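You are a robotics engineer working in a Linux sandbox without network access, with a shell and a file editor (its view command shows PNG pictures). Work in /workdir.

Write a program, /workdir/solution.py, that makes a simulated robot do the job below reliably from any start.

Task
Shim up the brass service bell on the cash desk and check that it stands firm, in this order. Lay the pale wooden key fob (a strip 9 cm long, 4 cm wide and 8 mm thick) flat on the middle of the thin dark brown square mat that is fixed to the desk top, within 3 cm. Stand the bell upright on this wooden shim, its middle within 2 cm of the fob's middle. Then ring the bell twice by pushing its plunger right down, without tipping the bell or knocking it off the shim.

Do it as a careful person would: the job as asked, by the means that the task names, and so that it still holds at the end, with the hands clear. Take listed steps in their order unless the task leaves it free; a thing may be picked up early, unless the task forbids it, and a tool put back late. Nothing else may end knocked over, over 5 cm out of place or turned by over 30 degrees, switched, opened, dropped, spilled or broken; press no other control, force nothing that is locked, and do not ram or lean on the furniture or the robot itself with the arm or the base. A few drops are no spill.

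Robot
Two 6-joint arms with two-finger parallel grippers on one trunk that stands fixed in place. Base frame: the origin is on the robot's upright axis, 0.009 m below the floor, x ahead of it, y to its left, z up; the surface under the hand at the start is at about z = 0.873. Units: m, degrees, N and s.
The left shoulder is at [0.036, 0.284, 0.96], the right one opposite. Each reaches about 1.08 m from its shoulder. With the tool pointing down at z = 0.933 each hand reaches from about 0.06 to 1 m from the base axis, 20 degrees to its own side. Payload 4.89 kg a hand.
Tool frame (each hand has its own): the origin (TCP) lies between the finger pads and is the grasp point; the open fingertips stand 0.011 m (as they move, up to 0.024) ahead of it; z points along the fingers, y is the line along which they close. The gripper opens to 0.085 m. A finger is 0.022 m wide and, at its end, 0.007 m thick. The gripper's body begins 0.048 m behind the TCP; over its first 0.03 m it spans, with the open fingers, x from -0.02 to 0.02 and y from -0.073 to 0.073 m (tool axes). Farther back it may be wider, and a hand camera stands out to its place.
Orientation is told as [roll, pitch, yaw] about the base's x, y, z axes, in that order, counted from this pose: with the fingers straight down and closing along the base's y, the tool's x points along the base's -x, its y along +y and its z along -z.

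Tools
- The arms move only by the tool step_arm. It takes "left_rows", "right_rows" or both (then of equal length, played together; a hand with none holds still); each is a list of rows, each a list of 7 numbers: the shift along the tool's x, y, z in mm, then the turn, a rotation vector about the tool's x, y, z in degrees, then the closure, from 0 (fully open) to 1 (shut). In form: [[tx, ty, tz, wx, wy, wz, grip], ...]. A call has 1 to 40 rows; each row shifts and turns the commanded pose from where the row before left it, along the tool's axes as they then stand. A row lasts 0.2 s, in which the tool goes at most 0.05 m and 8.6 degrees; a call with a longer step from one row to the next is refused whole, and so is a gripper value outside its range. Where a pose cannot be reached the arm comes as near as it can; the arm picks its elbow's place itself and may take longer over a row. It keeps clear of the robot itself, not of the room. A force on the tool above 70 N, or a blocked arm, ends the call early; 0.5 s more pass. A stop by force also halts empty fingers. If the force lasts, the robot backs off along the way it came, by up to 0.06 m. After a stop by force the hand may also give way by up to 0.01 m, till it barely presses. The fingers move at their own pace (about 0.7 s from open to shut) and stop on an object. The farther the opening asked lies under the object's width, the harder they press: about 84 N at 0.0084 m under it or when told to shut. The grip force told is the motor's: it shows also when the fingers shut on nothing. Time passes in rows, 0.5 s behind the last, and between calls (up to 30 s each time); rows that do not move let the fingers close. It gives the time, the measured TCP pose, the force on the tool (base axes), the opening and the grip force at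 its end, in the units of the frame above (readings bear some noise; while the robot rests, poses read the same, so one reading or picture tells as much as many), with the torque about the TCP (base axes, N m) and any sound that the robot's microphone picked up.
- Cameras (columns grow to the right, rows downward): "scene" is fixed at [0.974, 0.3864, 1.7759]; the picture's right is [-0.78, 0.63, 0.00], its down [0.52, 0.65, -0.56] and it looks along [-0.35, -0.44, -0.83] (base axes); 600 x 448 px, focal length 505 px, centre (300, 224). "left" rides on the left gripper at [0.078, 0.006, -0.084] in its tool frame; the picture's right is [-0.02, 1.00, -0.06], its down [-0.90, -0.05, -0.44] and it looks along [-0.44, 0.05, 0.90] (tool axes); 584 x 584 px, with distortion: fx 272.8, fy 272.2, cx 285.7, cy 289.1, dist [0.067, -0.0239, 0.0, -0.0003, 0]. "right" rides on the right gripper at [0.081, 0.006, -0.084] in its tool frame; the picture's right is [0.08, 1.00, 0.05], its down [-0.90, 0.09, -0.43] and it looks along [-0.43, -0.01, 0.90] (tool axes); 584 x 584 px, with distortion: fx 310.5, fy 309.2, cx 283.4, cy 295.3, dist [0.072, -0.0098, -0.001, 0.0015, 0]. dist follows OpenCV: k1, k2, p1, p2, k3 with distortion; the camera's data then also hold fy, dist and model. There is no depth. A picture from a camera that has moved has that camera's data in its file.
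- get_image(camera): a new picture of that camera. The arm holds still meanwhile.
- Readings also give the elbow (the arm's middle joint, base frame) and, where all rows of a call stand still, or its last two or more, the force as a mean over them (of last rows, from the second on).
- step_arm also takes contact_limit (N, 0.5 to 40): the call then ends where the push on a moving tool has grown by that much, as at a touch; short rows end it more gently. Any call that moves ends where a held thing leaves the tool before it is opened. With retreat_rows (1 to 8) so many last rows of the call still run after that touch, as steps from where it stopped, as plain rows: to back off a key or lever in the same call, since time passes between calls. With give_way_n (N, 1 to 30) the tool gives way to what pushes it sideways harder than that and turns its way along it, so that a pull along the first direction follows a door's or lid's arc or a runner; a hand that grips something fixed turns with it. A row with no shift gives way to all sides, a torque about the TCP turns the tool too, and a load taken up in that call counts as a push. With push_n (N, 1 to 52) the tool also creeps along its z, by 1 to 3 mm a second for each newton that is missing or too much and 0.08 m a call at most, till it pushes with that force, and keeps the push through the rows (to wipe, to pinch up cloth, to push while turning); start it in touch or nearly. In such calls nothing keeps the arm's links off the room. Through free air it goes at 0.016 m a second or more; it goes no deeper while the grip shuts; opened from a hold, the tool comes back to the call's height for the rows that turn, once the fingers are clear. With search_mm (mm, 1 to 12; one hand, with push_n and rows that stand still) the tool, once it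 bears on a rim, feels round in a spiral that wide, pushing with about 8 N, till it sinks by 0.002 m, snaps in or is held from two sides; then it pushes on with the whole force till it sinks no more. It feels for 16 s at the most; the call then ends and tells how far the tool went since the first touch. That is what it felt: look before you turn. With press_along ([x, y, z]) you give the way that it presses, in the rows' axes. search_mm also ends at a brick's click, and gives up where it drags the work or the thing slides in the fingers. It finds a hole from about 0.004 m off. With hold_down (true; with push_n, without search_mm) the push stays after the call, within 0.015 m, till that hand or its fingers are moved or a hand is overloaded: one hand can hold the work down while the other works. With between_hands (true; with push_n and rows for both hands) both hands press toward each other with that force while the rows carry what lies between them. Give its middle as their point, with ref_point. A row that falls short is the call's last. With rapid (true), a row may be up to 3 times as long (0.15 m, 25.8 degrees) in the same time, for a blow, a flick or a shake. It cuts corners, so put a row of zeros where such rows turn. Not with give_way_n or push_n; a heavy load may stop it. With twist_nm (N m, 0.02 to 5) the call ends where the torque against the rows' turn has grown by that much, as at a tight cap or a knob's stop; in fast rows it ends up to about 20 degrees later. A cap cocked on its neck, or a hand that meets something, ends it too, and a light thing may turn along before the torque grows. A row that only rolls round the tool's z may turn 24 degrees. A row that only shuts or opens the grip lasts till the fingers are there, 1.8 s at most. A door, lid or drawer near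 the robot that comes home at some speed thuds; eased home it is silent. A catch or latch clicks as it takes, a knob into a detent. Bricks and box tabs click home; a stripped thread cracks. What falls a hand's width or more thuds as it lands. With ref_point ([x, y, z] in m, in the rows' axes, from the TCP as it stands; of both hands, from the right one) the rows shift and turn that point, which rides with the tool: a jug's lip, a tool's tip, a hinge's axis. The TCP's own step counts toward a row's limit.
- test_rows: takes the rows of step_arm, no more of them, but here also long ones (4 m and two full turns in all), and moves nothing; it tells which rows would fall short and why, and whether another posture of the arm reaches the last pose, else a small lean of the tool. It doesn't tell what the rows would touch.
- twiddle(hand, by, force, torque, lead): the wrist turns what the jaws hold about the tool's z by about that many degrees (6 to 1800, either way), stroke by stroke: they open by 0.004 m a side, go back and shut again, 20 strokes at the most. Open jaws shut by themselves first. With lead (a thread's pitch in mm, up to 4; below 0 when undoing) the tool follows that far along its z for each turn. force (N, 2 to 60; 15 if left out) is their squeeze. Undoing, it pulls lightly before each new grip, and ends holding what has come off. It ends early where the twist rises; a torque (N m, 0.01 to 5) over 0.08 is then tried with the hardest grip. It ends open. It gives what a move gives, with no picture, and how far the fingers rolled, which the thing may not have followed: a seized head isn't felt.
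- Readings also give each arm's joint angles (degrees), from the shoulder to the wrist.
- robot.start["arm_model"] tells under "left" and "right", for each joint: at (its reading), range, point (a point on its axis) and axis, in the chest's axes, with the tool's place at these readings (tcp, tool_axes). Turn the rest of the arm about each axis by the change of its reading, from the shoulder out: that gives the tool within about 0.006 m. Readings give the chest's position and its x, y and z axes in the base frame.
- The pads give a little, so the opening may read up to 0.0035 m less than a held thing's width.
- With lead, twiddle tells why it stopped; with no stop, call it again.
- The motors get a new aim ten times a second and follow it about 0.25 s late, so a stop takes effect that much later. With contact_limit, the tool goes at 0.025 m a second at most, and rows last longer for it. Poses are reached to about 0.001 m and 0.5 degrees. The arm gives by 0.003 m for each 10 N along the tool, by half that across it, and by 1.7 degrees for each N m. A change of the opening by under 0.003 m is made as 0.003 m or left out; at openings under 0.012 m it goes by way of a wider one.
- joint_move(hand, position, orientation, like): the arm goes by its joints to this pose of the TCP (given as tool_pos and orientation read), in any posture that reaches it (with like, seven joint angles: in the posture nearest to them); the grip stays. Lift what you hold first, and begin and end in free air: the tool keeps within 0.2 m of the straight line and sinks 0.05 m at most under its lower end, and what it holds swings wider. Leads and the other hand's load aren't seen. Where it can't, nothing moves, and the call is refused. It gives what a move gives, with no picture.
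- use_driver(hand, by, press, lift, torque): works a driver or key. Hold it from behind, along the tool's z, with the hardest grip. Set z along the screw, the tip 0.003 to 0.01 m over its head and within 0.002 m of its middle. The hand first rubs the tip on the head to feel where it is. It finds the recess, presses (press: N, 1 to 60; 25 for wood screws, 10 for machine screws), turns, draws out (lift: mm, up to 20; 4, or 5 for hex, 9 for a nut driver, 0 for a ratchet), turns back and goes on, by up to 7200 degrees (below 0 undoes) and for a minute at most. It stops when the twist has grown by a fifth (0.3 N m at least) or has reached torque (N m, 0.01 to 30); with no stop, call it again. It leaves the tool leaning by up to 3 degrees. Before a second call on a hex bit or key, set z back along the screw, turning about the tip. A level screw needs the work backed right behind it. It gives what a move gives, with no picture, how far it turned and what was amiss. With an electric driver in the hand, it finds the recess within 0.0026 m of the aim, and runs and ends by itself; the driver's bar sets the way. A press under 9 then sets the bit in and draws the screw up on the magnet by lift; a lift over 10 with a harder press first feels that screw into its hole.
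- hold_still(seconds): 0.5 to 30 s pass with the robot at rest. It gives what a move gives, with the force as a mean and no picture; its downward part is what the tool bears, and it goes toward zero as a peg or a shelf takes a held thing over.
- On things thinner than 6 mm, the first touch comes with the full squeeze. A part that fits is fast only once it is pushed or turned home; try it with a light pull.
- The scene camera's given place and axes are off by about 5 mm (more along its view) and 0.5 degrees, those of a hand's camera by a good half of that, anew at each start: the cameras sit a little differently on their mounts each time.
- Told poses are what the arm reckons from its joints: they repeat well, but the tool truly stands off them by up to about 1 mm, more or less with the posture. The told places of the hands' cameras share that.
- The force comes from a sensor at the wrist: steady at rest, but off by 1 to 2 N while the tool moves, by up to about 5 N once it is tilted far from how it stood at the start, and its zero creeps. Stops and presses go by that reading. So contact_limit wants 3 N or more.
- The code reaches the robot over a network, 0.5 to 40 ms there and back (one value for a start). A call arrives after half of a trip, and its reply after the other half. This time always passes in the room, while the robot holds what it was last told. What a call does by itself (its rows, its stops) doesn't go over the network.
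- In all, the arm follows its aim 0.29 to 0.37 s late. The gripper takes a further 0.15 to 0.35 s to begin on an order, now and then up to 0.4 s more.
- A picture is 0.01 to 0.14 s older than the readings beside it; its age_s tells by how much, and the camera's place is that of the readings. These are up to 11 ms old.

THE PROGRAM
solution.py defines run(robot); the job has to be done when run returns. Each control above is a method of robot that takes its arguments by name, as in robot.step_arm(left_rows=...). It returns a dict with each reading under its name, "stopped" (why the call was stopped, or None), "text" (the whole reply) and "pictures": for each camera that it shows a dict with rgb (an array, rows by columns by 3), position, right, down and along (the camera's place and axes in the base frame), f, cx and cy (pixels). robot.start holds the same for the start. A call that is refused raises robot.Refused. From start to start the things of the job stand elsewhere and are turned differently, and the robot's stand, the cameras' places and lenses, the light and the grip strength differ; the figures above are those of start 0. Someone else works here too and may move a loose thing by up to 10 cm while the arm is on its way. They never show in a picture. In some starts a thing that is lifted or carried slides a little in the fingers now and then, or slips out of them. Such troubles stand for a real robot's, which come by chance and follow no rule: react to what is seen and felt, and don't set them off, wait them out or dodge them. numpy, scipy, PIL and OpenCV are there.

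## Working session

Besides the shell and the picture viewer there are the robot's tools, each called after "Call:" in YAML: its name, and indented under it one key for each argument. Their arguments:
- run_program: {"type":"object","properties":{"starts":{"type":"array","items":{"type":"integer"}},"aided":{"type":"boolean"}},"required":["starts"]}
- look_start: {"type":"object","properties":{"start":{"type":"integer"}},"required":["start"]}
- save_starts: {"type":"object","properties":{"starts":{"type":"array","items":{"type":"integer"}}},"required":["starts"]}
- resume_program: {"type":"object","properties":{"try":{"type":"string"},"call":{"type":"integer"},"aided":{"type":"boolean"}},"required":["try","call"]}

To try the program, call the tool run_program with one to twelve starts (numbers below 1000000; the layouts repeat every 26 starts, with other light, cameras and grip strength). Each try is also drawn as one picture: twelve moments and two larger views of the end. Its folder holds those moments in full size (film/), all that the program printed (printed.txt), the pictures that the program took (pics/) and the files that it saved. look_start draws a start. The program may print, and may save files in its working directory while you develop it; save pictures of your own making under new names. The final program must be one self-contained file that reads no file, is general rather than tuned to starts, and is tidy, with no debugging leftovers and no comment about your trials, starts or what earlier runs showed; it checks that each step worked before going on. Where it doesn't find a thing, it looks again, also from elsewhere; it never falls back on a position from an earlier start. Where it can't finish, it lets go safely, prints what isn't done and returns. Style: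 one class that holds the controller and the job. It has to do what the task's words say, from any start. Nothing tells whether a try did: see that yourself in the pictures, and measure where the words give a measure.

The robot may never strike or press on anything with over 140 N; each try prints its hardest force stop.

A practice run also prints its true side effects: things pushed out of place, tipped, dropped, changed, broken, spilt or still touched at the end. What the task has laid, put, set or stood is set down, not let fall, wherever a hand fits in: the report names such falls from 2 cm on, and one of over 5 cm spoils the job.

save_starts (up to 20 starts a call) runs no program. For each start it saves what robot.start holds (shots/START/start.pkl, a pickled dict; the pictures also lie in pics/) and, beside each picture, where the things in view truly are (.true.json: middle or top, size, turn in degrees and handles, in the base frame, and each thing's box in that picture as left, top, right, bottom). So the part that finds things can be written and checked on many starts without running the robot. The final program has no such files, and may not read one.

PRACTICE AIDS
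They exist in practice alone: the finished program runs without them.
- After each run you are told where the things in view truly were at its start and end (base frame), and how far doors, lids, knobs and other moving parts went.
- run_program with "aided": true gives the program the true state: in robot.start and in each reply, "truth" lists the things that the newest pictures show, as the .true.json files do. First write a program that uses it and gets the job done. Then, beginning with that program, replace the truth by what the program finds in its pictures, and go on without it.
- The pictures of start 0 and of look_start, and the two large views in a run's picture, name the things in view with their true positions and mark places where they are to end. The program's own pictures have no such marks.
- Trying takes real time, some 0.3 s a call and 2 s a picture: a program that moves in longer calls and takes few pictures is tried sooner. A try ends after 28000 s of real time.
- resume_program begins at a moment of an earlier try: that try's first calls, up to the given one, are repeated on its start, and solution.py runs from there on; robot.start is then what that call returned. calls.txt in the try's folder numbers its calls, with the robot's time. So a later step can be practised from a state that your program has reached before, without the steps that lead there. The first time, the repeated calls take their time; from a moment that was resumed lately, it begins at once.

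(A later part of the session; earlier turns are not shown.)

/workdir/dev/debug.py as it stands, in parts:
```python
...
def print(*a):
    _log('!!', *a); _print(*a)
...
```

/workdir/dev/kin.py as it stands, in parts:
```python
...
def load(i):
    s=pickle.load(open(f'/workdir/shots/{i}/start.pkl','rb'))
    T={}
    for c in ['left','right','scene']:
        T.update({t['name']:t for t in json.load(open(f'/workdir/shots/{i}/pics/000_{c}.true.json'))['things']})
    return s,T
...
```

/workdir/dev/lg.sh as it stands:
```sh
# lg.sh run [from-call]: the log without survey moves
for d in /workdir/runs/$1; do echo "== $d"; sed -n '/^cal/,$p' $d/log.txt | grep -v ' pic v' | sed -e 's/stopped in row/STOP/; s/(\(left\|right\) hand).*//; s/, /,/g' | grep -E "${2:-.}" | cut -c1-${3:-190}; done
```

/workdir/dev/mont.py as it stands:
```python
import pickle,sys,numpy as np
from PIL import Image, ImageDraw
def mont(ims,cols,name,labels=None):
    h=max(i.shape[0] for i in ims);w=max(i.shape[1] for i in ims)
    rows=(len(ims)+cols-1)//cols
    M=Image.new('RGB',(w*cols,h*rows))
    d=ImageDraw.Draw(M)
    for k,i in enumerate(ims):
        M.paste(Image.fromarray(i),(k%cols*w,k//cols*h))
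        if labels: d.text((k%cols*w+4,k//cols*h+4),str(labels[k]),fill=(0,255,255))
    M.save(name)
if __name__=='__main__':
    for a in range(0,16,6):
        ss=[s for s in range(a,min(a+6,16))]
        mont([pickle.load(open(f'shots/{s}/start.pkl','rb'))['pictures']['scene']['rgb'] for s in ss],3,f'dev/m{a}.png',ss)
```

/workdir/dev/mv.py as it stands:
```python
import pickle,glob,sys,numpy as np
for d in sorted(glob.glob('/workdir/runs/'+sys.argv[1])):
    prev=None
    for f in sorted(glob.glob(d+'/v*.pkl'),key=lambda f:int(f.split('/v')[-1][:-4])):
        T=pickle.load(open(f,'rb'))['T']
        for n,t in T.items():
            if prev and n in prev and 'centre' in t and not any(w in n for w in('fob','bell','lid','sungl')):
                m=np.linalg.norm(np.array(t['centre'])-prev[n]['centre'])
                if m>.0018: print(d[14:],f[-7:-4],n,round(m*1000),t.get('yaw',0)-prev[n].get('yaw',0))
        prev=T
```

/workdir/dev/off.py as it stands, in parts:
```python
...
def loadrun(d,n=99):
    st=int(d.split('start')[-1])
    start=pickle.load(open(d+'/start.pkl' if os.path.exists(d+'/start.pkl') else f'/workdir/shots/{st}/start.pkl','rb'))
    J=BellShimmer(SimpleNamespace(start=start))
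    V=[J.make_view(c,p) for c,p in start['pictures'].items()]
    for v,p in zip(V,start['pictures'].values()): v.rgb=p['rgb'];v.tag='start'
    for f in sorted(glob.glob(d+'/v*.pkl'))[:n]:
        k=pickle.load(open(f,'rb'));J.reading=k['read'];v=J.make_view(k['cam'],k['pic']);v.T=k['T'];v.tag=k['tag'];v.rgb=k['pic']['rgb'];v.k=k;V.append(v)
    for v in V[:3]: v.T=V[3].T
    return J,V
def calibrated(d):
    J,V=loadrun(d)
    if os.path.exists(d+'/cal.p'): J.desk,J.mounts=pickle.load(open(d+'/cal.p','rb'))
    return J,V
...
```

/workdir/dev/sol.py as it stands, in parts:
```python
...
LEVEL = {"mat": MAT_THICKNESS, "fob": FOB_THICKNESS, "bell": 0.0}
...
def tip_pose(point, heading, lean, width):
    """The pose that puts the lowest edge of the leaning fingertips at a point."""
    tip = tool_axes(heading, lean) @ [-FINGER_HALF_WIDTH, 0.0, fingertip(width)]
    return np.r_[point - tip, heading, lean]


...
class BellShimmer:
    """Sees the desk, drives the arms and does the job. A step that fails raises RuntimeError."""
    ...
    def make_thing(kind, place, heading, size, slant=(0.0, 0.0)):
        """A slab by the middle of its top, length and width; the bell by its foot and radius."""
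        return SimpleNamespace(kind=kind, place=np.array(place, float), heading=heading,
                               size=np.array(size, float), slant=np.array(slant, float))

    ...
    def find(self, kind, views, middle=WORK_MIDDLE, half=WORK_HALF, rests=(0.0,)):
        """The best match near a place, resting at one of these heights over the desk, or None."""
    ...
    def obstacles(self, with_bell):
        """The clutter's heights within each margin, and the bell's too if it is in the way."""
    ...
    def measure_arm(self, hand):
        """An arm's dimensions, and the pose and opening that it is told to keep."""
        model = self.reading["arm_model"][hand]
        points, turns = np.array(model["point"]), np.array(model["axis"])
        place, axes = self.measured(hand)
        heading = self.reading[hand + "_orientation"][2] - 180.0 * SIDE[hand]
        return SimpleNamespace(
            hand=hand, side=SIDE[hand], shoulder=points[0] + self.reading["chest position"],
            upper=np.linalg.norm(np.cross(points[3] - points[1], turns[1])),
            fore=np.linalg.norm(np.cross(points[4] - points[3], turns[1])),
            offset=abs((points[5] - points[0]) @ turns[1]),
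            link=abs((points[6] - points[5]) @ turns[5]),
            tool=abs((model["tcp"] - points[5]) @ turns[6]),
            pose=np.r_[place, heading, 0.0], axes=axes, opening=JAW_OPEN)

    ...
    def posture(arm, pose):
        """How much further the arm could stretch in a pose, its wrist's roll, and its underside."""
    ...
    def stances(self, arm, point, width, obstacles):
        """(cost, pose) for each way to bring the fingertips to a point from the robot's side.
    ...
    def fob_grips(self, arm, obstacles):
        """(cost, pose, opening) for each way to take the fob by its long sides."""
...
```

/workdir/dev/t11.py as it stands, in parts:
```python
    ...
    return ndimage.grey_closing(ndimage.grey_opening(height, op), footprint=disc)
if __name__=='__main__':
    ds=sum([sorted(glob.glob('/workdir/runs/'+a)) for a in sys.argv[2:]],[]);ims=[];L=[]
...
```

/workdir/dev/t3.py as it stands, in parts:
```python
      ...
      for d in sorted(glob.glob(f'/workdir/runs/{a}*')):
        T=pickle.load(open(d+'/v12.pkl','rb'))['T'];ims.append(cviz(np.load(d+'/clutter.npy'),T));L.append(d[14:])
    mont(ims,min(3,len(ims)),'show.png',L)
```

Call:
run_program:
  starts: [27,33,34,39,29,41,13,8,65,60]
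  aided: true

```text
start 27: the program ran to its end; ended at 200 s after 103 calls; force stops 0; side effects: none; picture: runs/010_start27/film.png
truly, at the start (base frame, m): wooden key fob middle [0.491, -0.019, 0.936], turned -8.0 degrees; label deactivator pad top [0.977, -0.08, 0.934], turned -89.0 degrees; service bell middle [0.769, 0.0, 0.955], turned -97.0 degrees; service bell plunger middle [0.769, 0.0, 0.984], slid to -0.0 (shut 0.0, open 0.003); near desk security case lid middle [0.461, -0.157, 0.994], turned to -0.0 degrees (shut 0.0, open 105.0); sunglasses middle [0.469, -0.156, 0.957], turned -83.0 degrees; security case middle [0.46, -0.157, 0.962], turned -83.0 degrees; ink pad middle [0.582, -0.129, 0.939], turned -95.0 degrees; bearing box middle [0.531, 0.147, 0.944], turned 9.0 degrees; gift card middle [0.456, 0.067, 0.932], turned -14.0 degrees; rubber stamp middle [0.652, -0.004, 0.972], turned -35.0 degrees; surf wax box middle [0.705, 0.179, 0.975], turned 122.0 degrees; loyalty card middle [0.773, -0.137, 0.932], turned 1.0 degrees
truly, at the end (base frame, m): wooden key fob middle [0.974, -0.081, 0.938], turned -147.0 degrees; label deactivator pad top [0.977, -0.08, 0.934], turned -89.0 degrees; service bell middle [0.975, -0.08, 0.965], turned -98.0 degrees; service bell plunger middle [0.975, -0.08, 0.994], slid to -0.0 (shut 0.0, open 0.003); near desk security case lid middle [0.461, -0.157, 0.994], turned to -0.0 degrees (shut 0.0, open 105.0); sunglasses middle [0.469, -0.156, 0.957], turned -83.0 degrees; security case middle [0.46, -0.157, 0.962], turned -83.0 degrees; ink pad middle [0.582, -0.129, 0.939], turned -95.0 degrees; loyalty card middle [0.773, -0.137, 0.932], turned 1.0 degrees; rubber stamp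 middle [0.652, -0.004, 0.972], turned -35.0 degrees; twenty dollar banknote middle [0.885, -0.473, 0.933], its own corners [[0.804, -0.441, 0.932], [0.805, -0.509, 0.932], [0.966, -0.504, 0.932], [0.964, -0.437, 0.932]], 100% lying open
truly, parts that move: service bell plunger slides from 0 (shut) to 3 (open) mm: -0 at the start, -0 to 3.1 on the way, -0 at the end; near desk security case lid turns from 0 (shut) to 105 (open) degrees: -0 at the start, -0 to -0 on the way, -0 at the end
Trouble: the fob is not where it was.
Done: the bell is shimmed and has rung twice.

start 33: the program ran to its end; ended at 186 s after 101 calls; force stops 0; side effects: none; picture: runs/010_start33/film.png
truly, at the start (base frame, m): wooden key fob middle [0.637, -0.203, 0.877], turned 55.0 degrees; label deactivator pad top [1.041, 0.037, 0.875], turned -50.0 degrees; service bell middle [0.863, -0.033, 0.894], turned -61.0 degrees; service bell plunger middle [0.863, -0.033, 0.921], slid to -0.0 (shut 0.0, open 0.003); near desk security case lid middle [0.725, -0.317, 0.93], turned to -0.0 degrees (shut 0.0, open 105.0); security case middle [0.724, -0.317, 0.901], turned -60.0 degrees; sunglasses middle [0.731, -0.314, 0.897], turned -60.0 degrees; rubber stamp middle [0.738, -0.154, 0.91], turned -37.0 degrees; gift card middle [0.512, -0.06, 0.874], turned 82.0 degrees; bearing box middle [0.611, -0.023, 0.884], turned 13.0 degrees; surf wax box middle [0.767, 0.057, 0.886], turned 18.0 degrees; ink pad middle [0.859, -0.223, 0.88], turned -37.0 degrees; sunblock tin middle [0.829, 0.149, 0.885], turned 3.0 degrees
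truly, at the end (base frame, m): wooden key fob middle [1.038, 0.037, 0.879], turned 147.0 degrees; label deactivator pad top [1.041, 0.037, 0.875], turned -50.0 degrees; service bell middle [1.038, 0.038, 0.903], turned 11.0 degrees; service bell plunger middle [1.038, 0.038, 0.931], slid to -0.0 (shut 0.0, open 0.003); sunblock tin middle [0.829, 0.149, 0.885], turned 3.0 degrees; surf wax box middle [0.767, 0.057, 0.886], turned 18.0 degrees; bearing box middle [0.611, -0.023, 0.884], turned 13.0 degrees; gift card middle [0.512, -0.06, 0.874], turned 82.0 degrees
truly, parts that move: service bell plunger slides from 0 (shut) to 3 (open) mm: -0 at the start, -0 to 2.8 on the way, -0 at the end; near desk security case lid turns from 0 (shut) to 105 (open) degrees: -0 at the start, -0 to -0 on the way, -0 at the end
Trouble: the bell is not where it was.
Done: the bell is shimmed and has rung twice.

start 34: the program ran to its end; ended at 499 s after 134 calls; force stops 0; side effects: none; picture: runs/010_start34/film.png
truly, at the start (base frame, m): wooden key fob middle [0.619, -0.171, 0.874], turned 44.0 degrees; label deactivator pad top [0.986, 0.124, 0.872], turned -43.0 degrees; service bell middle [0.815, 0.029, 0.891], turned -47.0 degrees; service bell plunger middle [0.815, 0.029, 0.919], slid to -0.0 (shut 0.0, open 0.003); near desk security case lid middle [0.704, -0.27, 0.928], turned to -0.0 degrees (shut 0.0, open 105.0); sunglasses middle [0.709, -0.264, 0.896], turned -39.0 degrees; security case middle [0.704, -0.27, 0.898], turned -39.0 degrees; gift card middle [0.477, -0.055, 0.871], turned 18.0 degrees; bearing box middle [0.579, 0.001, 0.882], turned 25.0 degrees; rubber stamp middle [0.758, -0.039, 0.907], turned -67.0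 degrees; ink pad middle [0.835, -0.144, 0.877], turned -91.0 degrees; sunblock tin middle [0.698, 0.182, 0.882], turned -1.0 degrees; surf wax box middle [0.702, 0.067, 0.911], turned 172.0 degrees; loyalty card middle [0.891, -0.046, 0.871], turned 47.0 degrees
truly, at the end (base frame, m): wooden key fob middle [0.957, 0.055, 0.876], turned 176.0 degrees; label deactivator pad top [0.986, 0.124, 0.872], turned -43.0 degrees; service bell middle [0.815, 0.029, 0.891], turned -47.0 degrees; service bell plunger middle [0.815, 0.029, 0.919], slid to -0.0 (shut 0.0, open 0.003); sunblock tin middle [0.698, 0.182, 0.882], turned -1.0 degrees; surf wax box middle [0.702, 0.067, 0.911], turned 172.0 degrees; bank card middle [0.832, 0.262, 0.871], turned 65.0 degrees; bearing box middle [0.579, 0.001, 0.882], turned 25.0 degrees; rubber stamp middle [0.758, -0.039, 0.907], turned -67.0 degrees; gift card middle [0.477, -0.055, 0.871], turned 18.0 degrees
truly, parts that move: service bell plunger slides from 0 (shut) to 3 (open) mm: -0 at the start, -0 to -0 on the way, -0 at the end; near desk security case lid turns from 0 (shut) to 105 (open) degrees: -0 at the start, -0 to -0 on the way, -0 at the end
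Trouble: the fob slipped out of the fingers.
Trouble: no hand can take the fob to its place.
Trouble: no hand can take the fob to its place.
Trouble: no hand can take the fob to its place.
Trouble: no hand can take the fob to its place.
Trouble: no hand can take the fob to its place.
Trouble: no hand can take the fob to its place.
Trouble: no hand can take the fob to its place.
Trouble: no hand can take the fob to its place.
Trouble: no hand can take the fob to its place.
Trouble: no hand can take the fob to its place.
Trouble: no hand can take the fob to its place.
Trouble: no hand can take the fob to its place.
Trouble: no hand can take the fob to its place.
Trouble: no hand can take the fob to its place.
Trouble: no hand can take the fob to its place.
Trouble: no hand can take the fob to its place.
Trouble: no hand can take the fob to its place.
Trouble: no hand can take the fob to its place.
Trouble: no hand can take the fob to its place.
Trouble: no hand can take the fob to its place.
Trouble: no hand can take the fob to its place.
Trouble: no hand can take the fob to its place.
Trouble: no hand can take the fob to its place.
Not done: lay the fob on the mat; stand the bell on the fob; ring the bell twice.

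start 39: the program ran to its end; ended at 181 s after 92 calls; force stops 0; side effects: none; picture: runs/010_start39/film.png
truly, at the start (base frame, m): wooden key fob middle [0.515, -0.006, 0.977], turned 11.0 degrees; label deactivator pad top [1.036, -0.052, 0.974], turned -86.0 degrees; service bell middle [0.816, 0.015, 0.996], turned -66.0 degrees; service bell plunger middle [0.816, 0.015, 1.027], slid to -0.0 (shut 0.0, open 0.003); near desk security case lid middle [0.499, -0.178, 1.037], turned to -0.0 degrees (shut 0.0, open 105.0); sunglasses middle [0.507, -0.176, 1.001], turned -81.0 degrees; security case middle [0.499, -0.178, 1.003], turned -81.0 degrees; ink pad middle [0.65, -0.172, 0.979], turned -80.0 degrees; gift card middle [0.493, 0.17, 0.973], turned 42.0 degrees; rubber stamp middle [0.619, 0.004, 1.014], turned -112.0 degrees; bearing box middle [0.595, 0.118, 0.985], turned -50.0 degrees
truly, at the end (base frame, m): wooden key fob middle [1.032, -0.054, 0.979], turned -155.0 degrees; label deactivator pad top [1.036, -0.052, 0.974], turned -86.0 degrees; service bell middle [1.031, -0.053, 1.007], turned -115.0 degrees; service bell plunger middle [1.031, -0.053, 1.038], slid to -0.0 (shut 0.0, open 0.003); near desk security case lid middle [0.499, -0.178, 1.037], turned to -0.0 degrees (shut 0.0, open 105.0); sunglasses middle [0.507, -0.176, 1.001], turned -81.0 degrees; security case middle [0.499, -0.178, 1.003], turned -81.0 degrees; ink pad middle [0.65, -0.172, 0.979], turned -80.0 degrees; rubber stamp middle [0.619, 0.004, 1.014], turned -112.0 degrees; loyalty card middle [0.827, -0.121, 0.973], turned 4.0 degrees
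truly, parts that move: service bell plunger slides from 0 (shut) to 3 (open) mm: -0 at the start, -0 to 3.2 on the way, -0 at the end; near desk security case lid turns from 0 (shut) to 105 (open) degrees: -0 at the start, -0 to -0 on the way, -0 at the end
Done: the bell is shimmed and has rung twice.

start 29: the program ran to its end; ended at 195 s after 103 calls; force stops 0; side effects: none; picture: runs/010_start29/film.png
truly, at the start (base frame, m): wooden key fob middle [0.582, -0.211, 0.862], turned 42.0 degrees; label deactivator pad top [0.971, 0.018, 0.86], turned -50.0 degrees; service bell middle [0.791, -0.066, 0.879], turned -31.0 degrees; service bell plunger middle [0.791, -0.066, 0.906], slid to -0.0 (shut 0.0, open 0.003); surf wax box middle [0.627, 0.062, 0.887], turned 49.0 degrees; near desk security case lid middle [0.653, -0.316, 0.915], turned to -0.0 degrees (shut 0.0, open 105.0); sunglasses middle [0.659, -0.313, 0.884], turned -62.0 degrees; rubber stamp middle [0.657, -0.159, 0.895], turned -32.0 degrees; security case middle [0.653, -0.316, 0.885], turned -62.0 degrees; sunblock tin middle [0.747, 0.125, 0.87], turned 82.0 degrees; bearing box middle [0.585, -0.091, 0.869], turned 66.0 degrees; gift card middle [0.449, -0.081, 0.859], turned 59.0 degrees; ink pad middle [0.776, -0.279, 0.865], turned -12.0 degrees; bank card middle [0.808, 0.199, 0.859], turned 27.0 degrees
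truly, at the end (base frame, m): wooden key fob middle [0.971, 0.017, 0.864], turned 37.0 degrees; label deactivator pad top [0.971, 0.018, 0.86], turned -50.0 degrees; service bell middle [0.971, 0.017, 0.888], turned -30.0 degrees; service bell plunger middle [0.971, 0.017, 0.915], slid to -0.0 (shut 0.0, open 0.003); near desk security case lid middle [0.653, -0.316, 0.915], turned to -0.0 degrees (shut 0.0, open 105.0); sunglasses middle [0.659, -0.313, 0.884], turned -62.0 degrees; security case middle [0.653, -0.316, 0.885], turned -62.0 degrees; rubber stamp middle [0.657, -0.159, 0.895], turned -32.0 degrees; ink pad middle [0.776, -0.279, 0.865], turned -12.0 degrees; bearing box middle [0.585, -0.091, 0.869], turned 66.0 degrees; gift card middle [0.449, -0.081, 0.859], turned 59.0 degrees; loyalty card middle [0.858, -0.137, 0.859], turned 40.0 degrees; surf wax box middle [0.627, 0.062, 0.887], turned 49.0 degrees
truly, parts that move: service bell plunger slides from 0 (shut) to 3 (open) mm: -0 at the start, -0 to 2.8 on the way, -0 at the end; near desk security case lid turns from 0 (shut) to 105 (open) degrees: -0 at the start, -0 to -0 on the way, -0 at the end
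Trouble: the fob has moved.
Done: the bell is shimmed and has rung twice.

start 41: the program ran to its end; ended at 269 s after 136 calls; force stops 0; side effects: none; picture: runs/010_start41/film.png
truly, at the start (base frame, m): wooden key fob middle [0.539, -0.079, 0.877], turned 43.0 degrees; label deactivator pad top [0.921, 0.185, 0.875], turned -46.0 degrees; service bell middle [0.742, 0.087, 0.894], turned -32.0 degrees; service bell plunger middle [0.742, 0.087, 0.922], slid to -0.0 (shut 0.0, open 0.003); surf wax box middle [0.656, 0.136, 0.912], turned -122.0 degrees; sunblock tin middle [0.681, 0.286, 0.884], turned -61.0 degrees; bearing box middle [0.516, 0.054, 0.884], turned -1.0 degrees; bank card middle [0.735, 0.355, 0.873], turned -6.0 degrees; near desk security case lid middle [0.632, -0.176, 0.931], turned to -0.0 degrees (shut 0.0, open 105.0); security case middle [0.632, -0.176, 0.901], turned -76.0 degrees; gift card middle [0.427, 0.018, 0.873], turned 44.0 degrees; sunglasses middle [0.639, -0.174, 0.897], turned -76.0 degrees; rubber stamp middle [0.658, -0.05, 0.91], turned -19.0 degrees; loyalty card middle [0.816, 0.016, 0.873], turned 44.0 degrees; ink pad middle [0.772, -0.082, 0.88], turned -61.0 degrees
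truly, at the end (base frame, m): wooden key fob middle [0.921, 0.183, 0.879], turned 153.0 degrees; label deactivator pad top [0.921, 0.185, 0.875], turned -46.0 degrees; service bell middle [0.922, 0.184, 0.904], turned 111.0 degrees; service bell plunger middle [0.922, 0.184, 0.932], slid to -0.0 (shut 0.0, open 0.003); sunblock tin middle [0.681, 0.286, 0.884], turned -61.0 degrees; surf wax box middle [0.656, 0.136, 0.912], turned -122.0 degrees; bank card middle [0.735, 0.355, 0.873], turned -6.0 degrees; bearing box middle [0.516, 0.054, 0.884], turned -1.0 degrees; gift card middle [0.427, 0.018, 0.873], turned 44.0 degrees; rubber stamp middle [0.658, -0.05, 0.91], turned -19.0 degrees; loyalty card middle [0.816, 0.016, 0.873], turned 44.0 degrees
truly, parts that move: service bell plunger slides from 0 (shut) to 3 (open) mm: -0 at the start, -0 to 2.9 on the way, -0 at the end; near desk security case lid turns from 0 (shut) to 105 (open) degrees: -0 at the start, -0 to -0 on the way, -0 at the end
Trouble: the fob slipped out of the fingers.
Trouble: the fob slipped out of the fingers.
Trouble: the fob slipped out of the fingers.
Done: the bell is shimmed and has rung twice.

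start 13: the program ran to its end; ended at 205 s after 108 calls; force stops 0; side effects: none; picture: runs/010_start13/film.png
truly, at the start (base frame, m): wooden key fob middle [0.515, -0.006, 0.977], turned 11.0 degrees; label deactivator pad top [1.036, -0.052, 0.974], turned -86.0 degrees; service bell middle [0.816, 0.015, 0.996], turned -66.0 degrees; service bell plunger middle [0.816, 0.015, 1.027], slid to -0.0 (shut 0.0, open 0.003); near desk security case lid middle [0.499, -0.178, 1.037], turned to -0.0 degrees (shut 0.0, open 105.0); sunglasses middle [0.507, -0.176, 1.001], turned -81.0 degrees; security case middle [0.499, -0.178, 1.003], turned -81.0 degrees; gift card middle [0.493, 0.17, 0.973], turned 42.0 degrees; bearing box middle [0.595, 0.118, 0.985], turned -50.0 degrees; rubber stamp middle [0.619, 0.004, 1.014], turned -112.0 degrees; ink pad middle [0.65, -0.172, 0.979], turned -80.0 degrees
truly, at the end (base frame, m): wooden key fob middle [1.034, -0.052, 0.979], turned -155.0 degrees; label deactivator pad top [1.036, -0.052, 0.974], turned -86.0 degrees; service bell middle [1.034, -0.051, 1.006], turned -115.0 degrees; service bell plunger middle [1.034, -0.051, 1.037], slid to -0.0 (shut 0.0, open 0.003); near desk security case lid middle [0.499, -0.178, 1.037], turned to -0.0 degrees (shut 0.0, open 105.0); sunglasses middle [0.507, -0.176, 1.001], turned -81.0 degrees; security case middle [0.499, -0.178, 1.003], turned -81.0 degrees; ink pad middle [0.65, -0.172, 0.979], turned -80.0 degrees; rubber stamp middle [0.619, 0.004, 1.014], turned -112.0 degrees; loyalty card middle [0.827, -0.121, 0.973], turned 4.0 degrees
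truly, parts that move: service bell plunger slides from 0 (shut) to 3 (open) mm: -0 at the start, -0 to 3.2 on the way, -0 at the end; near desk security case lid turns from 0 (shut) to 105 (open) degrees: -0 at the start, -0 to -0 on the way, -0 at the end
Trouble: the fob slipped out of the fingers.
Done: the bell is shimmed and has rung twice.

start 8: the program ran to its end; ended at 191 s after 99 calls; force stops 0; side effects: none; picture: runs/010_start8/film.png
truly, at the start (base frame, m): wooden key fob middle [0.619, -0.171, 0.874], turned 44.0 degrees; label deactivator pad top [0.986, 0.124, 0.872], turned -43.0 degrees; service bell middle [0.815, 0.029, 0.891], turned -47.0 degrees; service bell plunger middle [0.815, 0.029, 0.919], slid to -0.0 (shut 0.0, open 0.003); near desk security case lid middle [0.704, -0.27, 0.928], turned to -0.0 degrees (shut 0.0, open 105.0); sunblock tin middle [0.698, 0.182, 0.882], turned -1.0 degrees; surf wax box middle [0.702, 0.067, 0.911], turned 171.0 degrees; sunglasses middle [0.709, -0.264, 0.896], turned -39.0 degrees; security case middle [0.704, -0.27, 0.898], turned -39.0 degrees; gift card middle [0.477, -0.055, 0.871], turned 18.0 degrees; bearing box middle [0.579, 0.001, 0.882], turned 25.0 degrees; bank card middle [0.832, 0.262, 0.871], turned 65.0 degrees; rubber stamp middle [0.758, -0.039, 0.907], turned -67.0 degrees; ink pad middle [0.835, -0.144, 0.877], turned -91.0 degrees
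truly, at the end (base frame, m): wooden key fob middle [0.987, 0.123, 0.876], turned 150.0 degrees; label deactivator pad top [0.986, 0.124, 0.872], turned -43.0 degrees; service bell middle [0.986, 0.124, 0.901], turned 49.0 degrees; service bell plunger middle [0.986, 0.124, 0.928], slid to -0.0 (shut 0.0, open 0.003); sunblock tin middle [0.698, 0.182, 0.882], turned -1.0 degrees; surf wax box middle [0.702, 0.067, 0.911], turned 171.0 degrees; bank card middle [0.832, 0.262, 0.871], turned 65.0 degrees; bearing box middle [0.579, 0.001, 0.882], turned 25.0 degrees
truly, parts that move: service bell plunger slides from 0 (shut) to 3 (open) mm: -0 at the start, -0 to 2.8 on the way, -0 at the end; near desk security case lid turns from 0 (shut) to 105 (open) degrees: -0 at the start, -0 to -0 on the way, -0 at the end
Trouble: the fingers did not get down beside the fob.
Done: the bell is shimmed and has rung twice.

start 65: the program ran to its end; ended at 184 s after 93 calls; force stops 0; side effects: none; picture: runs/010_start65/film.png
truly, at the start (base frame, m): wooden key fob middle [0.515, -0.006, 0.977], turned 11.0 degrees; label deactivator pad top [1.036, -0.052, 0.974], turned -86.0 degrees; service bell middle [0.816, 0.015, 0.996], turned -66.0 degrees; service bell plunger middle [0.816, 0.015, 1.027], slid to -0.0 (shut 0.0, open 0.003); near desk security case lid middle [0.499, -0.178, 1.037], turned to -0.0 degrees (shut 0.0, open 105.0); sunglasses middle [0.507, -0.176, 1.001], turned -81.0 degrees; security case middle [0.499, -0.178, 1.003], turned -81.0 degrees; gift card middle [0.493, 0.17, 0.973], turned 42.0 degrees; bearing box middle [0.595, 0.118, 0.985], turned -50.0 degrees; rubber stamp middle [0.619, 0.004,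 1.014], turned -112.0 degrees; ink pad middle [0.65, -0.172, 0.979], turned -80.0 degrees
truly, at the end (base frame, m): wooden key fob middle [1.032, -0.052, 0.979], turned -147.0 degrees; label deactivator pad top [1.036, -0.052, 0.974], turned -86.0 degrees; service bell middle [1.032, -0.052, 1.007], turned -102.0 degrees; service bell plunger middle [1.032, -0.052, 1.038], slid to -0.0 (shut 0.0, open 0.003); near desk security case lid middle [0.499, -0.178, 1.037], turned to -0.0 degrees (shut 0.0, open 105.0); sunglasses middle [0.507, -0.176, 1.001], turned -81.0 degrees; security case middle [0.499, -0.178, 1.003], turned -81.0 degrees; ink pad middle [0.65, -0.172, 0.979], turned -80.0 degrees; rubber stamp middle [0.619, 0.004, 1.014], turned -112.0 degrees; loyalty card middle [0.827, -0.121, 0.973], turned 4.0 degrees
truly, parts that move: service bell plunger slides from 0 (shut) to 3 (open) mm: -0 at the start, -0 to 3.2 on the way, -0 at the end; near desk security case lid turns from 0 (shut) to 105 (open) degrees: -0 at the start, -0 to -0 on the way, -0 at the end
Done: the bell is shimmed and has rung twice.

start 60: the program ran to its end; ended at 177 s after 88 calls; force stops 0; side effects: none; picture: runs/010_start60/film.png
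truly, at the start (base frame, m): wooden key fob middle [0.619, -0.171, 0.874], turned 44.0 degrees; label deactivator pad top [0.986, 0.124, 0.872], turned -43.0 degrees; service bell middle [0.815, 0.029, 0.891], turned -47.0 degrees; service bell plunger middle [0.815, 0.029, 0.919], slid to -0.0 (shut 0.0, open 0.003); sunblock tin middle [0.698, 0.182, 0.882], turned -1.0 degrees; surf wax box middle [0.702, 0.067, 0.911], turned 171.0 degrees; near desk security case lid middle [0.704, -0.27, 0.928], turned to -0.0 degrees (shut 0.0, open 105.0); bearing box middle [0.579, 0.001, 0.882], turned 25.0 degrees; security case middle [0.704, -0.27, 0.898], turned -39.0 degrees; sunglasses middle [0.709, -0.264, 0.896], turned -39.0 degrees; gift card middle [0.477, -0.055, 0.871], turned 18.0 degrees; bank card middle [0.832, 0.262, 0.871], turned 65.0 degrees; rubber stamp middle [0.758, -0.039, 0.907], turned -67.0 degrees; ink pad middle [0.835, -0.144, 0.877], turned -91.0 degrees
truly, at the end (base frame, m): wooden key fob middle [0.985, 0.123, 0.876], turned 150.0 degrees; label deactivator pad top [0.986, 0.124, 0.872], turned -43.0 degrees; service bell middle [0.986, 0.124, 0.901], turned 51.0 degrees; service bell plunger middle [0.986, 0.124, 0.928], slid to -0.0 (shut 0.0, open 0.003); sunblock tin middle [0.698, 0.182, 0.882], turned -1.0 degrees; surf wax box middle [0.702, 0.067, 0.911], turned 171.0 degrees; bank card middle [0.832, 0.262, 0.871], turned 65.0 degrees; bearing box middle [0.579, 0.001, 0.882], turned 25.0 degrees; rubber stamp middle [0.758, -0.039, 0.907], turned -67.0 degrees; gift card middle [0.477, -0.055, 0.871], turned 18.0 degrees
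truly, parts that move: service bell plunger slides from 0 (shut) to 3 (open) mm: -0 at the start, -0 to 2.8 on the way, -0 at the end; near desk security case lid turns from 0 (shut) to 105 (open) degrees: -0 at the start, -0 to -0 on the way, -0 at the end
Done: the bell is shimmed and has rung twice.
```

```bash
cd /workdir/dev; sh lg.sh '010_start34' . 220 | head -30; grep -c leant ../runs/010*/log.txt | tr '\n' ' '; python3 mv.py '010*'; cat show.py; python3 show.py 010_start34 15 16
```

```text
== /workdir/runs/010_start34
cal 0.8691 [ 4.7 -0.4 -3.2 -0.9  4.3  3.9] [-3.3  2.6 -2.7 -0.7  0.9  1.9] [ 2.7 -0.3  1.3  1.6 -4.8 -2.9]
find mat [0.9862 0.1239 0.8711] 47 [151.8 151.4] s1.00 n6 [-0.19 -0.3   0.01  0.1 ] err [ 0.2 -0.1 -0.9]
find fob [ 0.6185 -0.171   0.8771] 44 [83.9 36.7] s1.00 n10 [0.41 0.01 0.01 0.03] err [-0.5  0.  -0.9]
find bell [0.8156 0.0296 0.8691] 0 [37.5] s0.91 n10 [0.08 0.03 1.21 0.33] err [ 0.6  0.6 -1.9]
plan fob left cost 15.9 grip [-136.   48.] goal [-30.  30.] open 0.049 lift [89 90 90 56 60 60 61 61 61 61 61 61]
  c29 t71.3 l n19 [0.6346,-0.1548,1.0092] [-136.   48.] F [0.5,1.9,0.3] w 0.0853 0.1 q [37.7,58.2] ('f',[0.619,-0.171,0.874],0) ('b',[0.815,0.029,0.891],0) -0.0
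confirm fob [ 0.6185 -0.1707  0.8771] 44 [83.8 35.4] s1.00 n1 [0.35 0.15 0.01 0.04] err [-0.5  0.3 -0.9]
  c31 t73.0 l n2 [0.6346,-0.1546,1.0093] [-136.   48.] F [0.3,1.6,0.2] w 0.0493 0.1 q [37.7,58.2] ('f',[0.619,-0.171,0.874],0) ('b',[0.815,0.029,0.891],0) -0.0
  c32 t77.5 l n11 [0.6346,-0.1546,0.9169] [-136.   48.] F [0.9,1.3,0.4] w 0.0493 0.1 q [47.3,58.2] ('f',[0.619,-0.171,0.874],0) ('b',[0.815,0.029,0.891],0) -0.0
confirm fob [ 0.6189 -0.171   0.8771] 44 [83.6 36.3] s0.90 n1 [0.4  0.16 0.03 0.04] err [-0.1 -0.  -0.9]
  c34 t81.2 l n18 [0.6349,-0.1549,0.8926] [-136.   48.] F [0.7,1.9,0.7] w 0.0493 0.2 q [48.8,58.2] ('f',[0.619,-0.171,0.874],0) ('b',[0.815,0.029,0.891],0) -0.0 STOP 15 
  c35 t82.0 l n1 [0.6349,-0.1548,0.8946] [-136.   48.] F [0.6,1.8,0.3] w 0.0493 0.0 q [48.8,58.2] ('f',[0.619,-0.171,0.874],0) ('b',[0.815,0.029,0.891],0) -0.0
  c36 t84.0 l n2 [0.6349,-0.1547,0.8947] [-136.   48.] F [0.4,1.8,0.3] w 0.0377 47.6 q [48.8,58.1] ('f',[0.618,-0.171,0.874],0) ('b',[0.815,0.029,0.891],0) -0.0
  c37 t85.8 l n6 [0.6338,-0.1553,0.9809] [-136.   48.] F [0.9,1.5,-0.6] w 0.0377 48.1 q [40.9,58.5] ('f',[0.617,-0.172,0.961],0) ('b',[0.815,0.029,0.891],0) -0.0
  c38 t92.5 l n34 [0.9723,0.1021,0.9539] [-30.  30.] F [-0.5,0.7,-0.6] w 0.0309 0.1 q [40.9,161.3] ('f',[0.957,0.055,0.876],0) ('b',[0.815,0.029,0.891],0) -0.0 STOP 31 
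  c39 t94.0 l n2 [0.9722,0.1021,0.9541] [-30.  30.] F [-0.6,0.5,-0.4] w 0.05 0.0 q [41.0,161.3] ('f',[0.957,0.055,0.876],0) ('b',[0.815,0.029,0.891],0) -0.0
!! Trouble: the fob slipped out of the fingers.
  c40 t95.2 l n3 [0.9723,0.1025,1.0091] [-30.  30.] F [-0.9,0.6,-0.2] w 0.05 0.0 q [35.3,161.3] ('f',[0.957,0.055,0.876],0) ('b',[0.815,0.029,0.891],0) -0.0
  c41 t96.8 l n2 [0.9723,0.1025,1.0092] [-30.  30.] F [-0.7,0.4,-0.3] w 0.0847 0.1 q [35.3,161.3] ('f',[0.957,0.055,0.876],0) ('b',[0.815,0.029,0.891],0) -0.0
  c42 t98.4 l n5 [0.8861,0.1859,1.0196] [-44.  33.] F [-0.9,1.1,-0.2] w 0.0847 0.0 q [67.5,141.5] ('f',[0.957,0.055,0.876],0) ('b',[0.815,0.029,0.891],0) -0.0
  c44 t99.6 l n3 [0.9436,0.1302,1.0185] [-44.  33.] F [-1.2,1.2,-0.3] w 0.0847 0.0 q [48.2,145.2] ('f',[0.957,0.055,0.876],0) ('b',[0.815,0.029,0.891],0) -0.0
find fob [0.9575 0.0552 0.8766] 177 [84.4 37.1] s0.98 n2 [ 0.46 -0.08  0.    0.04] err [ 0.5  0.2 -3.4]
!! Trouble: no hand can take the fob to its place.
  c46 t116.3 l n3 [0.8754,0.1438,1.0193] [-47.  33.] F [-0.6,0.7,-0.2] w 0.0847 0.0 q [67.2,141.8] ('f',[0.957,0.055,0.876],0) ('b',[0.815,0.029,0.891],0) -0.0
  c48 t117.6 l n3 [0.9296,0.0856,1.0187] [-47.  33.] F [-1.0,0.6,-0.2] w 0.0847 0.1 q [47.9,145.6] ('f',[0.957,0.055,0.876],0) ('b',[0.815,0.029,0.891],0) -0.0
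find fob [0.9574 0.0551 0.8764] -4 [84.8 37.4] s1.00 n2 [ 0.46 -0.1   0.02  0.04] err [ 0.4  0.1 -3.6]
!! Trouble: no hand can take the fob to its place.
  c50 t134.0 l n4 [0.8753,0.144,1.0189] [-47.  33.] F [-0.5,0.5,-0.4] w 0.0847 0.0 q [67.3,141.8] ('f',[0.957,0.055,0.876],0) ('b',[0.815,0.029,0.891],0) -0.0
  c52 t135.4 l n3 [0.9296,0.0858,1.0183] [-47.  33.] F [-1.0,0.6,0.1] w 0.0847 0.0 q [48.0,145.6] ('f',[0.957,0.055,0.876],0) ('b',[0.815,0.029,0.891],0) -0.0
../runs/010_start13/log.txt:0 ../runs/010_start27/log.txt:0 ../runs/010_start29/log.txt:0 ../runs/010_start33/log.txt:0 ../runs/010_start34/log.txt:0 ../runs/010_start39/log.txt:0 ../runs/010_start41/log.txt:0 ../runs/010_start60/log.txt:0 ../runs/010_start65/log.txt:0 ../runs/010_start8/log.txt:0 import sys,pickle,glob
sys.path.insert(0,'/workdir/dev')
from mont import mont
d=glob.glob(f'/workdir/runs/{sys.argv[1]}')[0];ids=[int(a) for a in sys.argv[2:]]
mont([pickle.load(open(f'{d}/v{i:02d}.pkl','rb'))['pic']['rgb'] for i in ids],min(3,len(ids)),'/workdir/dev/show.png',ids)
```

View /workdir/dev/show.png

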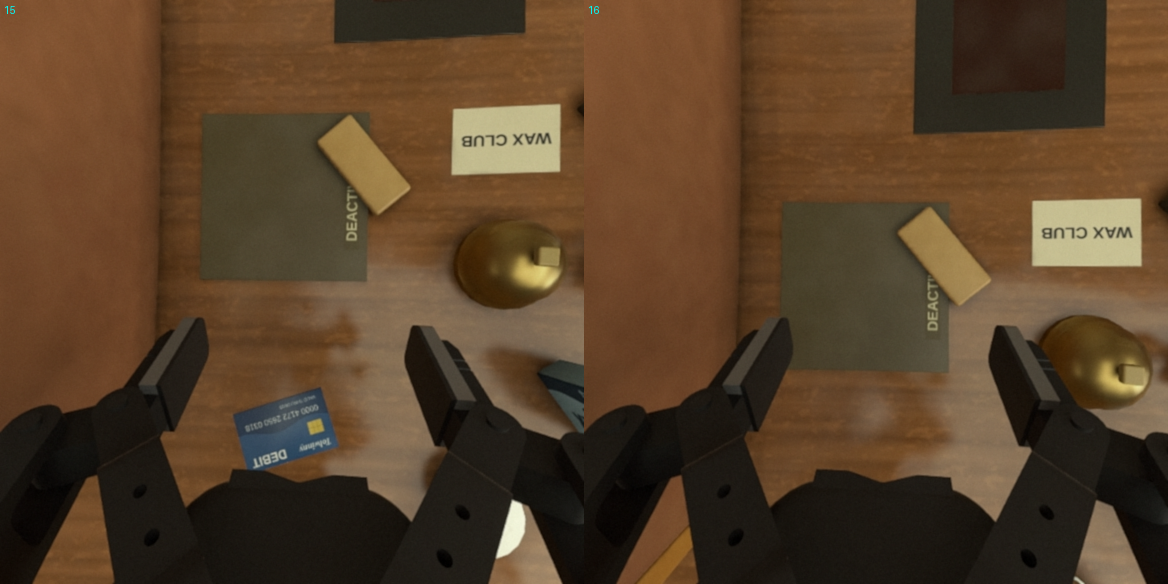

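```bash
cd /workdir/dev; cat > t12.py <<'E'
from off import *
np.set_printoptions(precision=3)
def state(d):
    f='/tmp/st_'+d.split('/')[-1]+'.pkl'
    if os.path.exists(f):
        J=BellShimmer(SimpleNamespace(start=pickle.load(open(d+'/start.pkl','rb'))));J.desk,J.things,J.clutter=pickle.load(open(f,'rb'))
    else:
        J,V=calibrated(d);vs=V[3:16]
        J.things={k:J.make_thing(k,t.place,t.heading,t.size) for k,t in {k:J.find(k,vs) for k in LEVEL}.items()}
        J.clutter=np.load(d+'/clutter.npy').astype(float);pickle.dump((J.desk,J.things,J.clutter),open(f,'wb'))
    J.first_seen={k:J.make_thing(k,t.place,t.heading,t.size) for k,t in J.things.items()}
    return J
if __name__=='__main__':
    J=state('/workdir/runs/010_start34');f=J.things['fob'];f.place=np.array([0.9574,0.0551,0.879]);f.heading=-4
    print(J.reading['arm_model']['left']['range'])
    ob=J.obstacles(True)
    for a in J.arms.values():
        for h in (-364,-184,-4,176,356):
          for l in (0,12,24,36,48):
            p=J.posture(a,tip_pose(f.place,h,l,.05));print(a.hand,h,l,round(p.spare,3),round(p.roll),end=' | ')
          print()
        print([(round(c,1),p[3:]) for c,p,o in sorted(J.fob_grips(a,ob),key=lambda g:g[0])[:5]])
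        print([(round(c,1),p[3:].round()) for c,p in J.stances(a,J.things['mat'].place,.04,ob)[:5]])
E
python3 t12.py
```

```text
Traceback (most recent call last):
  File "/workdir/dev/t12.py", line 15, in <module>
    print(J.reading['arm_model']['left']['range'])
          ~~~~~~~~~^^^^^^^^^^^^^
KeyError: 'arm_model'
```

```bash
cd /workdir/dev; python3 t12.py
```

```text
[[-170.0, 170.0], [-95.0, 112.0], [0.0, 0.0], [2.0, 164.0], [-66.0, 273.0], [-170.0, 170.0], [-175.0, 175.0]]
left -364 0 -0.072 -170 | left -364 12 -0.018 -170 | left -364 24 0.032 -170 | left -364 36 0.073 -170 | left -364 48 0.103 -171 | 
left -184 0 -0.051 10 | left -184 12 -0.108 10 | left -184 24 -0.166 8 | left -184 36 -0.221 7 | left -184 48 -0.271 6 | 
left -4 0 -0.072 190 | left -4 12 -0.018 190 | left -4 24 0.032 190 | left -4 36 0.073 190 | left -4 48 0.103 189 | 
left 176 0 -0.051 370 | left 176 12 -0.108 370 | left 176 24 -0.166 368 | left 176 36 -0.221 367 | left 176 48 -0.271 366 | 
left 356 0 -0.072 550 | left 356 12 -0.018 550 | left 356 24 0.032 550 | left 356 36 0.073 550 | left 356 48 0.103 549 | 
[(np.float64(0.0), array([-364.,   24.])), (np.float64(0.0), array([-364.,   30.])), (np.float64(1.5), array([-364.,   24.])), (np.float64(1.5), array([-364.,   30.])), (np.float64(1.7), array([-364.,   36.]))]
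[(np.float64(0.0), array([-30.,  24.])), (np.float64(0.1), array([-30.,  27.])), (np.float64(0.4), array([-30.,  30.])), (np.float64(0.5), array([-22.,  24.])), (np.float64(0.5), array([-38.,  24.]))]
right -364 0 -0.117 564 | right -364 12 -0.068 565 | right -364 24 -0.025 565 | right -364 36 0.012 563 | right -364 48 0.037 561 | 
right -184 0 -0.098 385 | right -184 12 -0.15 383 | right -184 24 -0.201 380 | right -184 36 -0.252 377 | right -184 48 -0.299 374 | 
right -4 0 -0.117 204 | right -4 12 -0.068 205 | right -4 24 -0.025 205 | right -4 36 0.012 203 | right -4 48 0.037 201 | 
right 176 0 -0.098 25 | right 176 12 -0.15 23 | right 176 24 -0.201 20 | right 176 36 -0.252 17 | right 176 48 -0.299 14 | 
right 356 0 -0.117 -156 | right 356 12 -0.068 -155 | right 356 24 -0.025 -155 | right 356 36 0.012 -157 | right 356 48 0.037 -159 | 
[(np.float64(2.3), array([356.,  36.])), (np.float64(3.7), array([356.,  36.])), (np.float64(12.8), array([356.,  42.])), (np.float64(12.9), array([356.,  42.])), (np.float64(13.0), array([356.,  42.]))]
[(np.float64(33.6), array([42., 54.])), (np.float64(45.0), array([42., 57.])), (np.float64(53.7), array([50., 60.])), (np.float64(57.5), array([42., 60.]))]
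```

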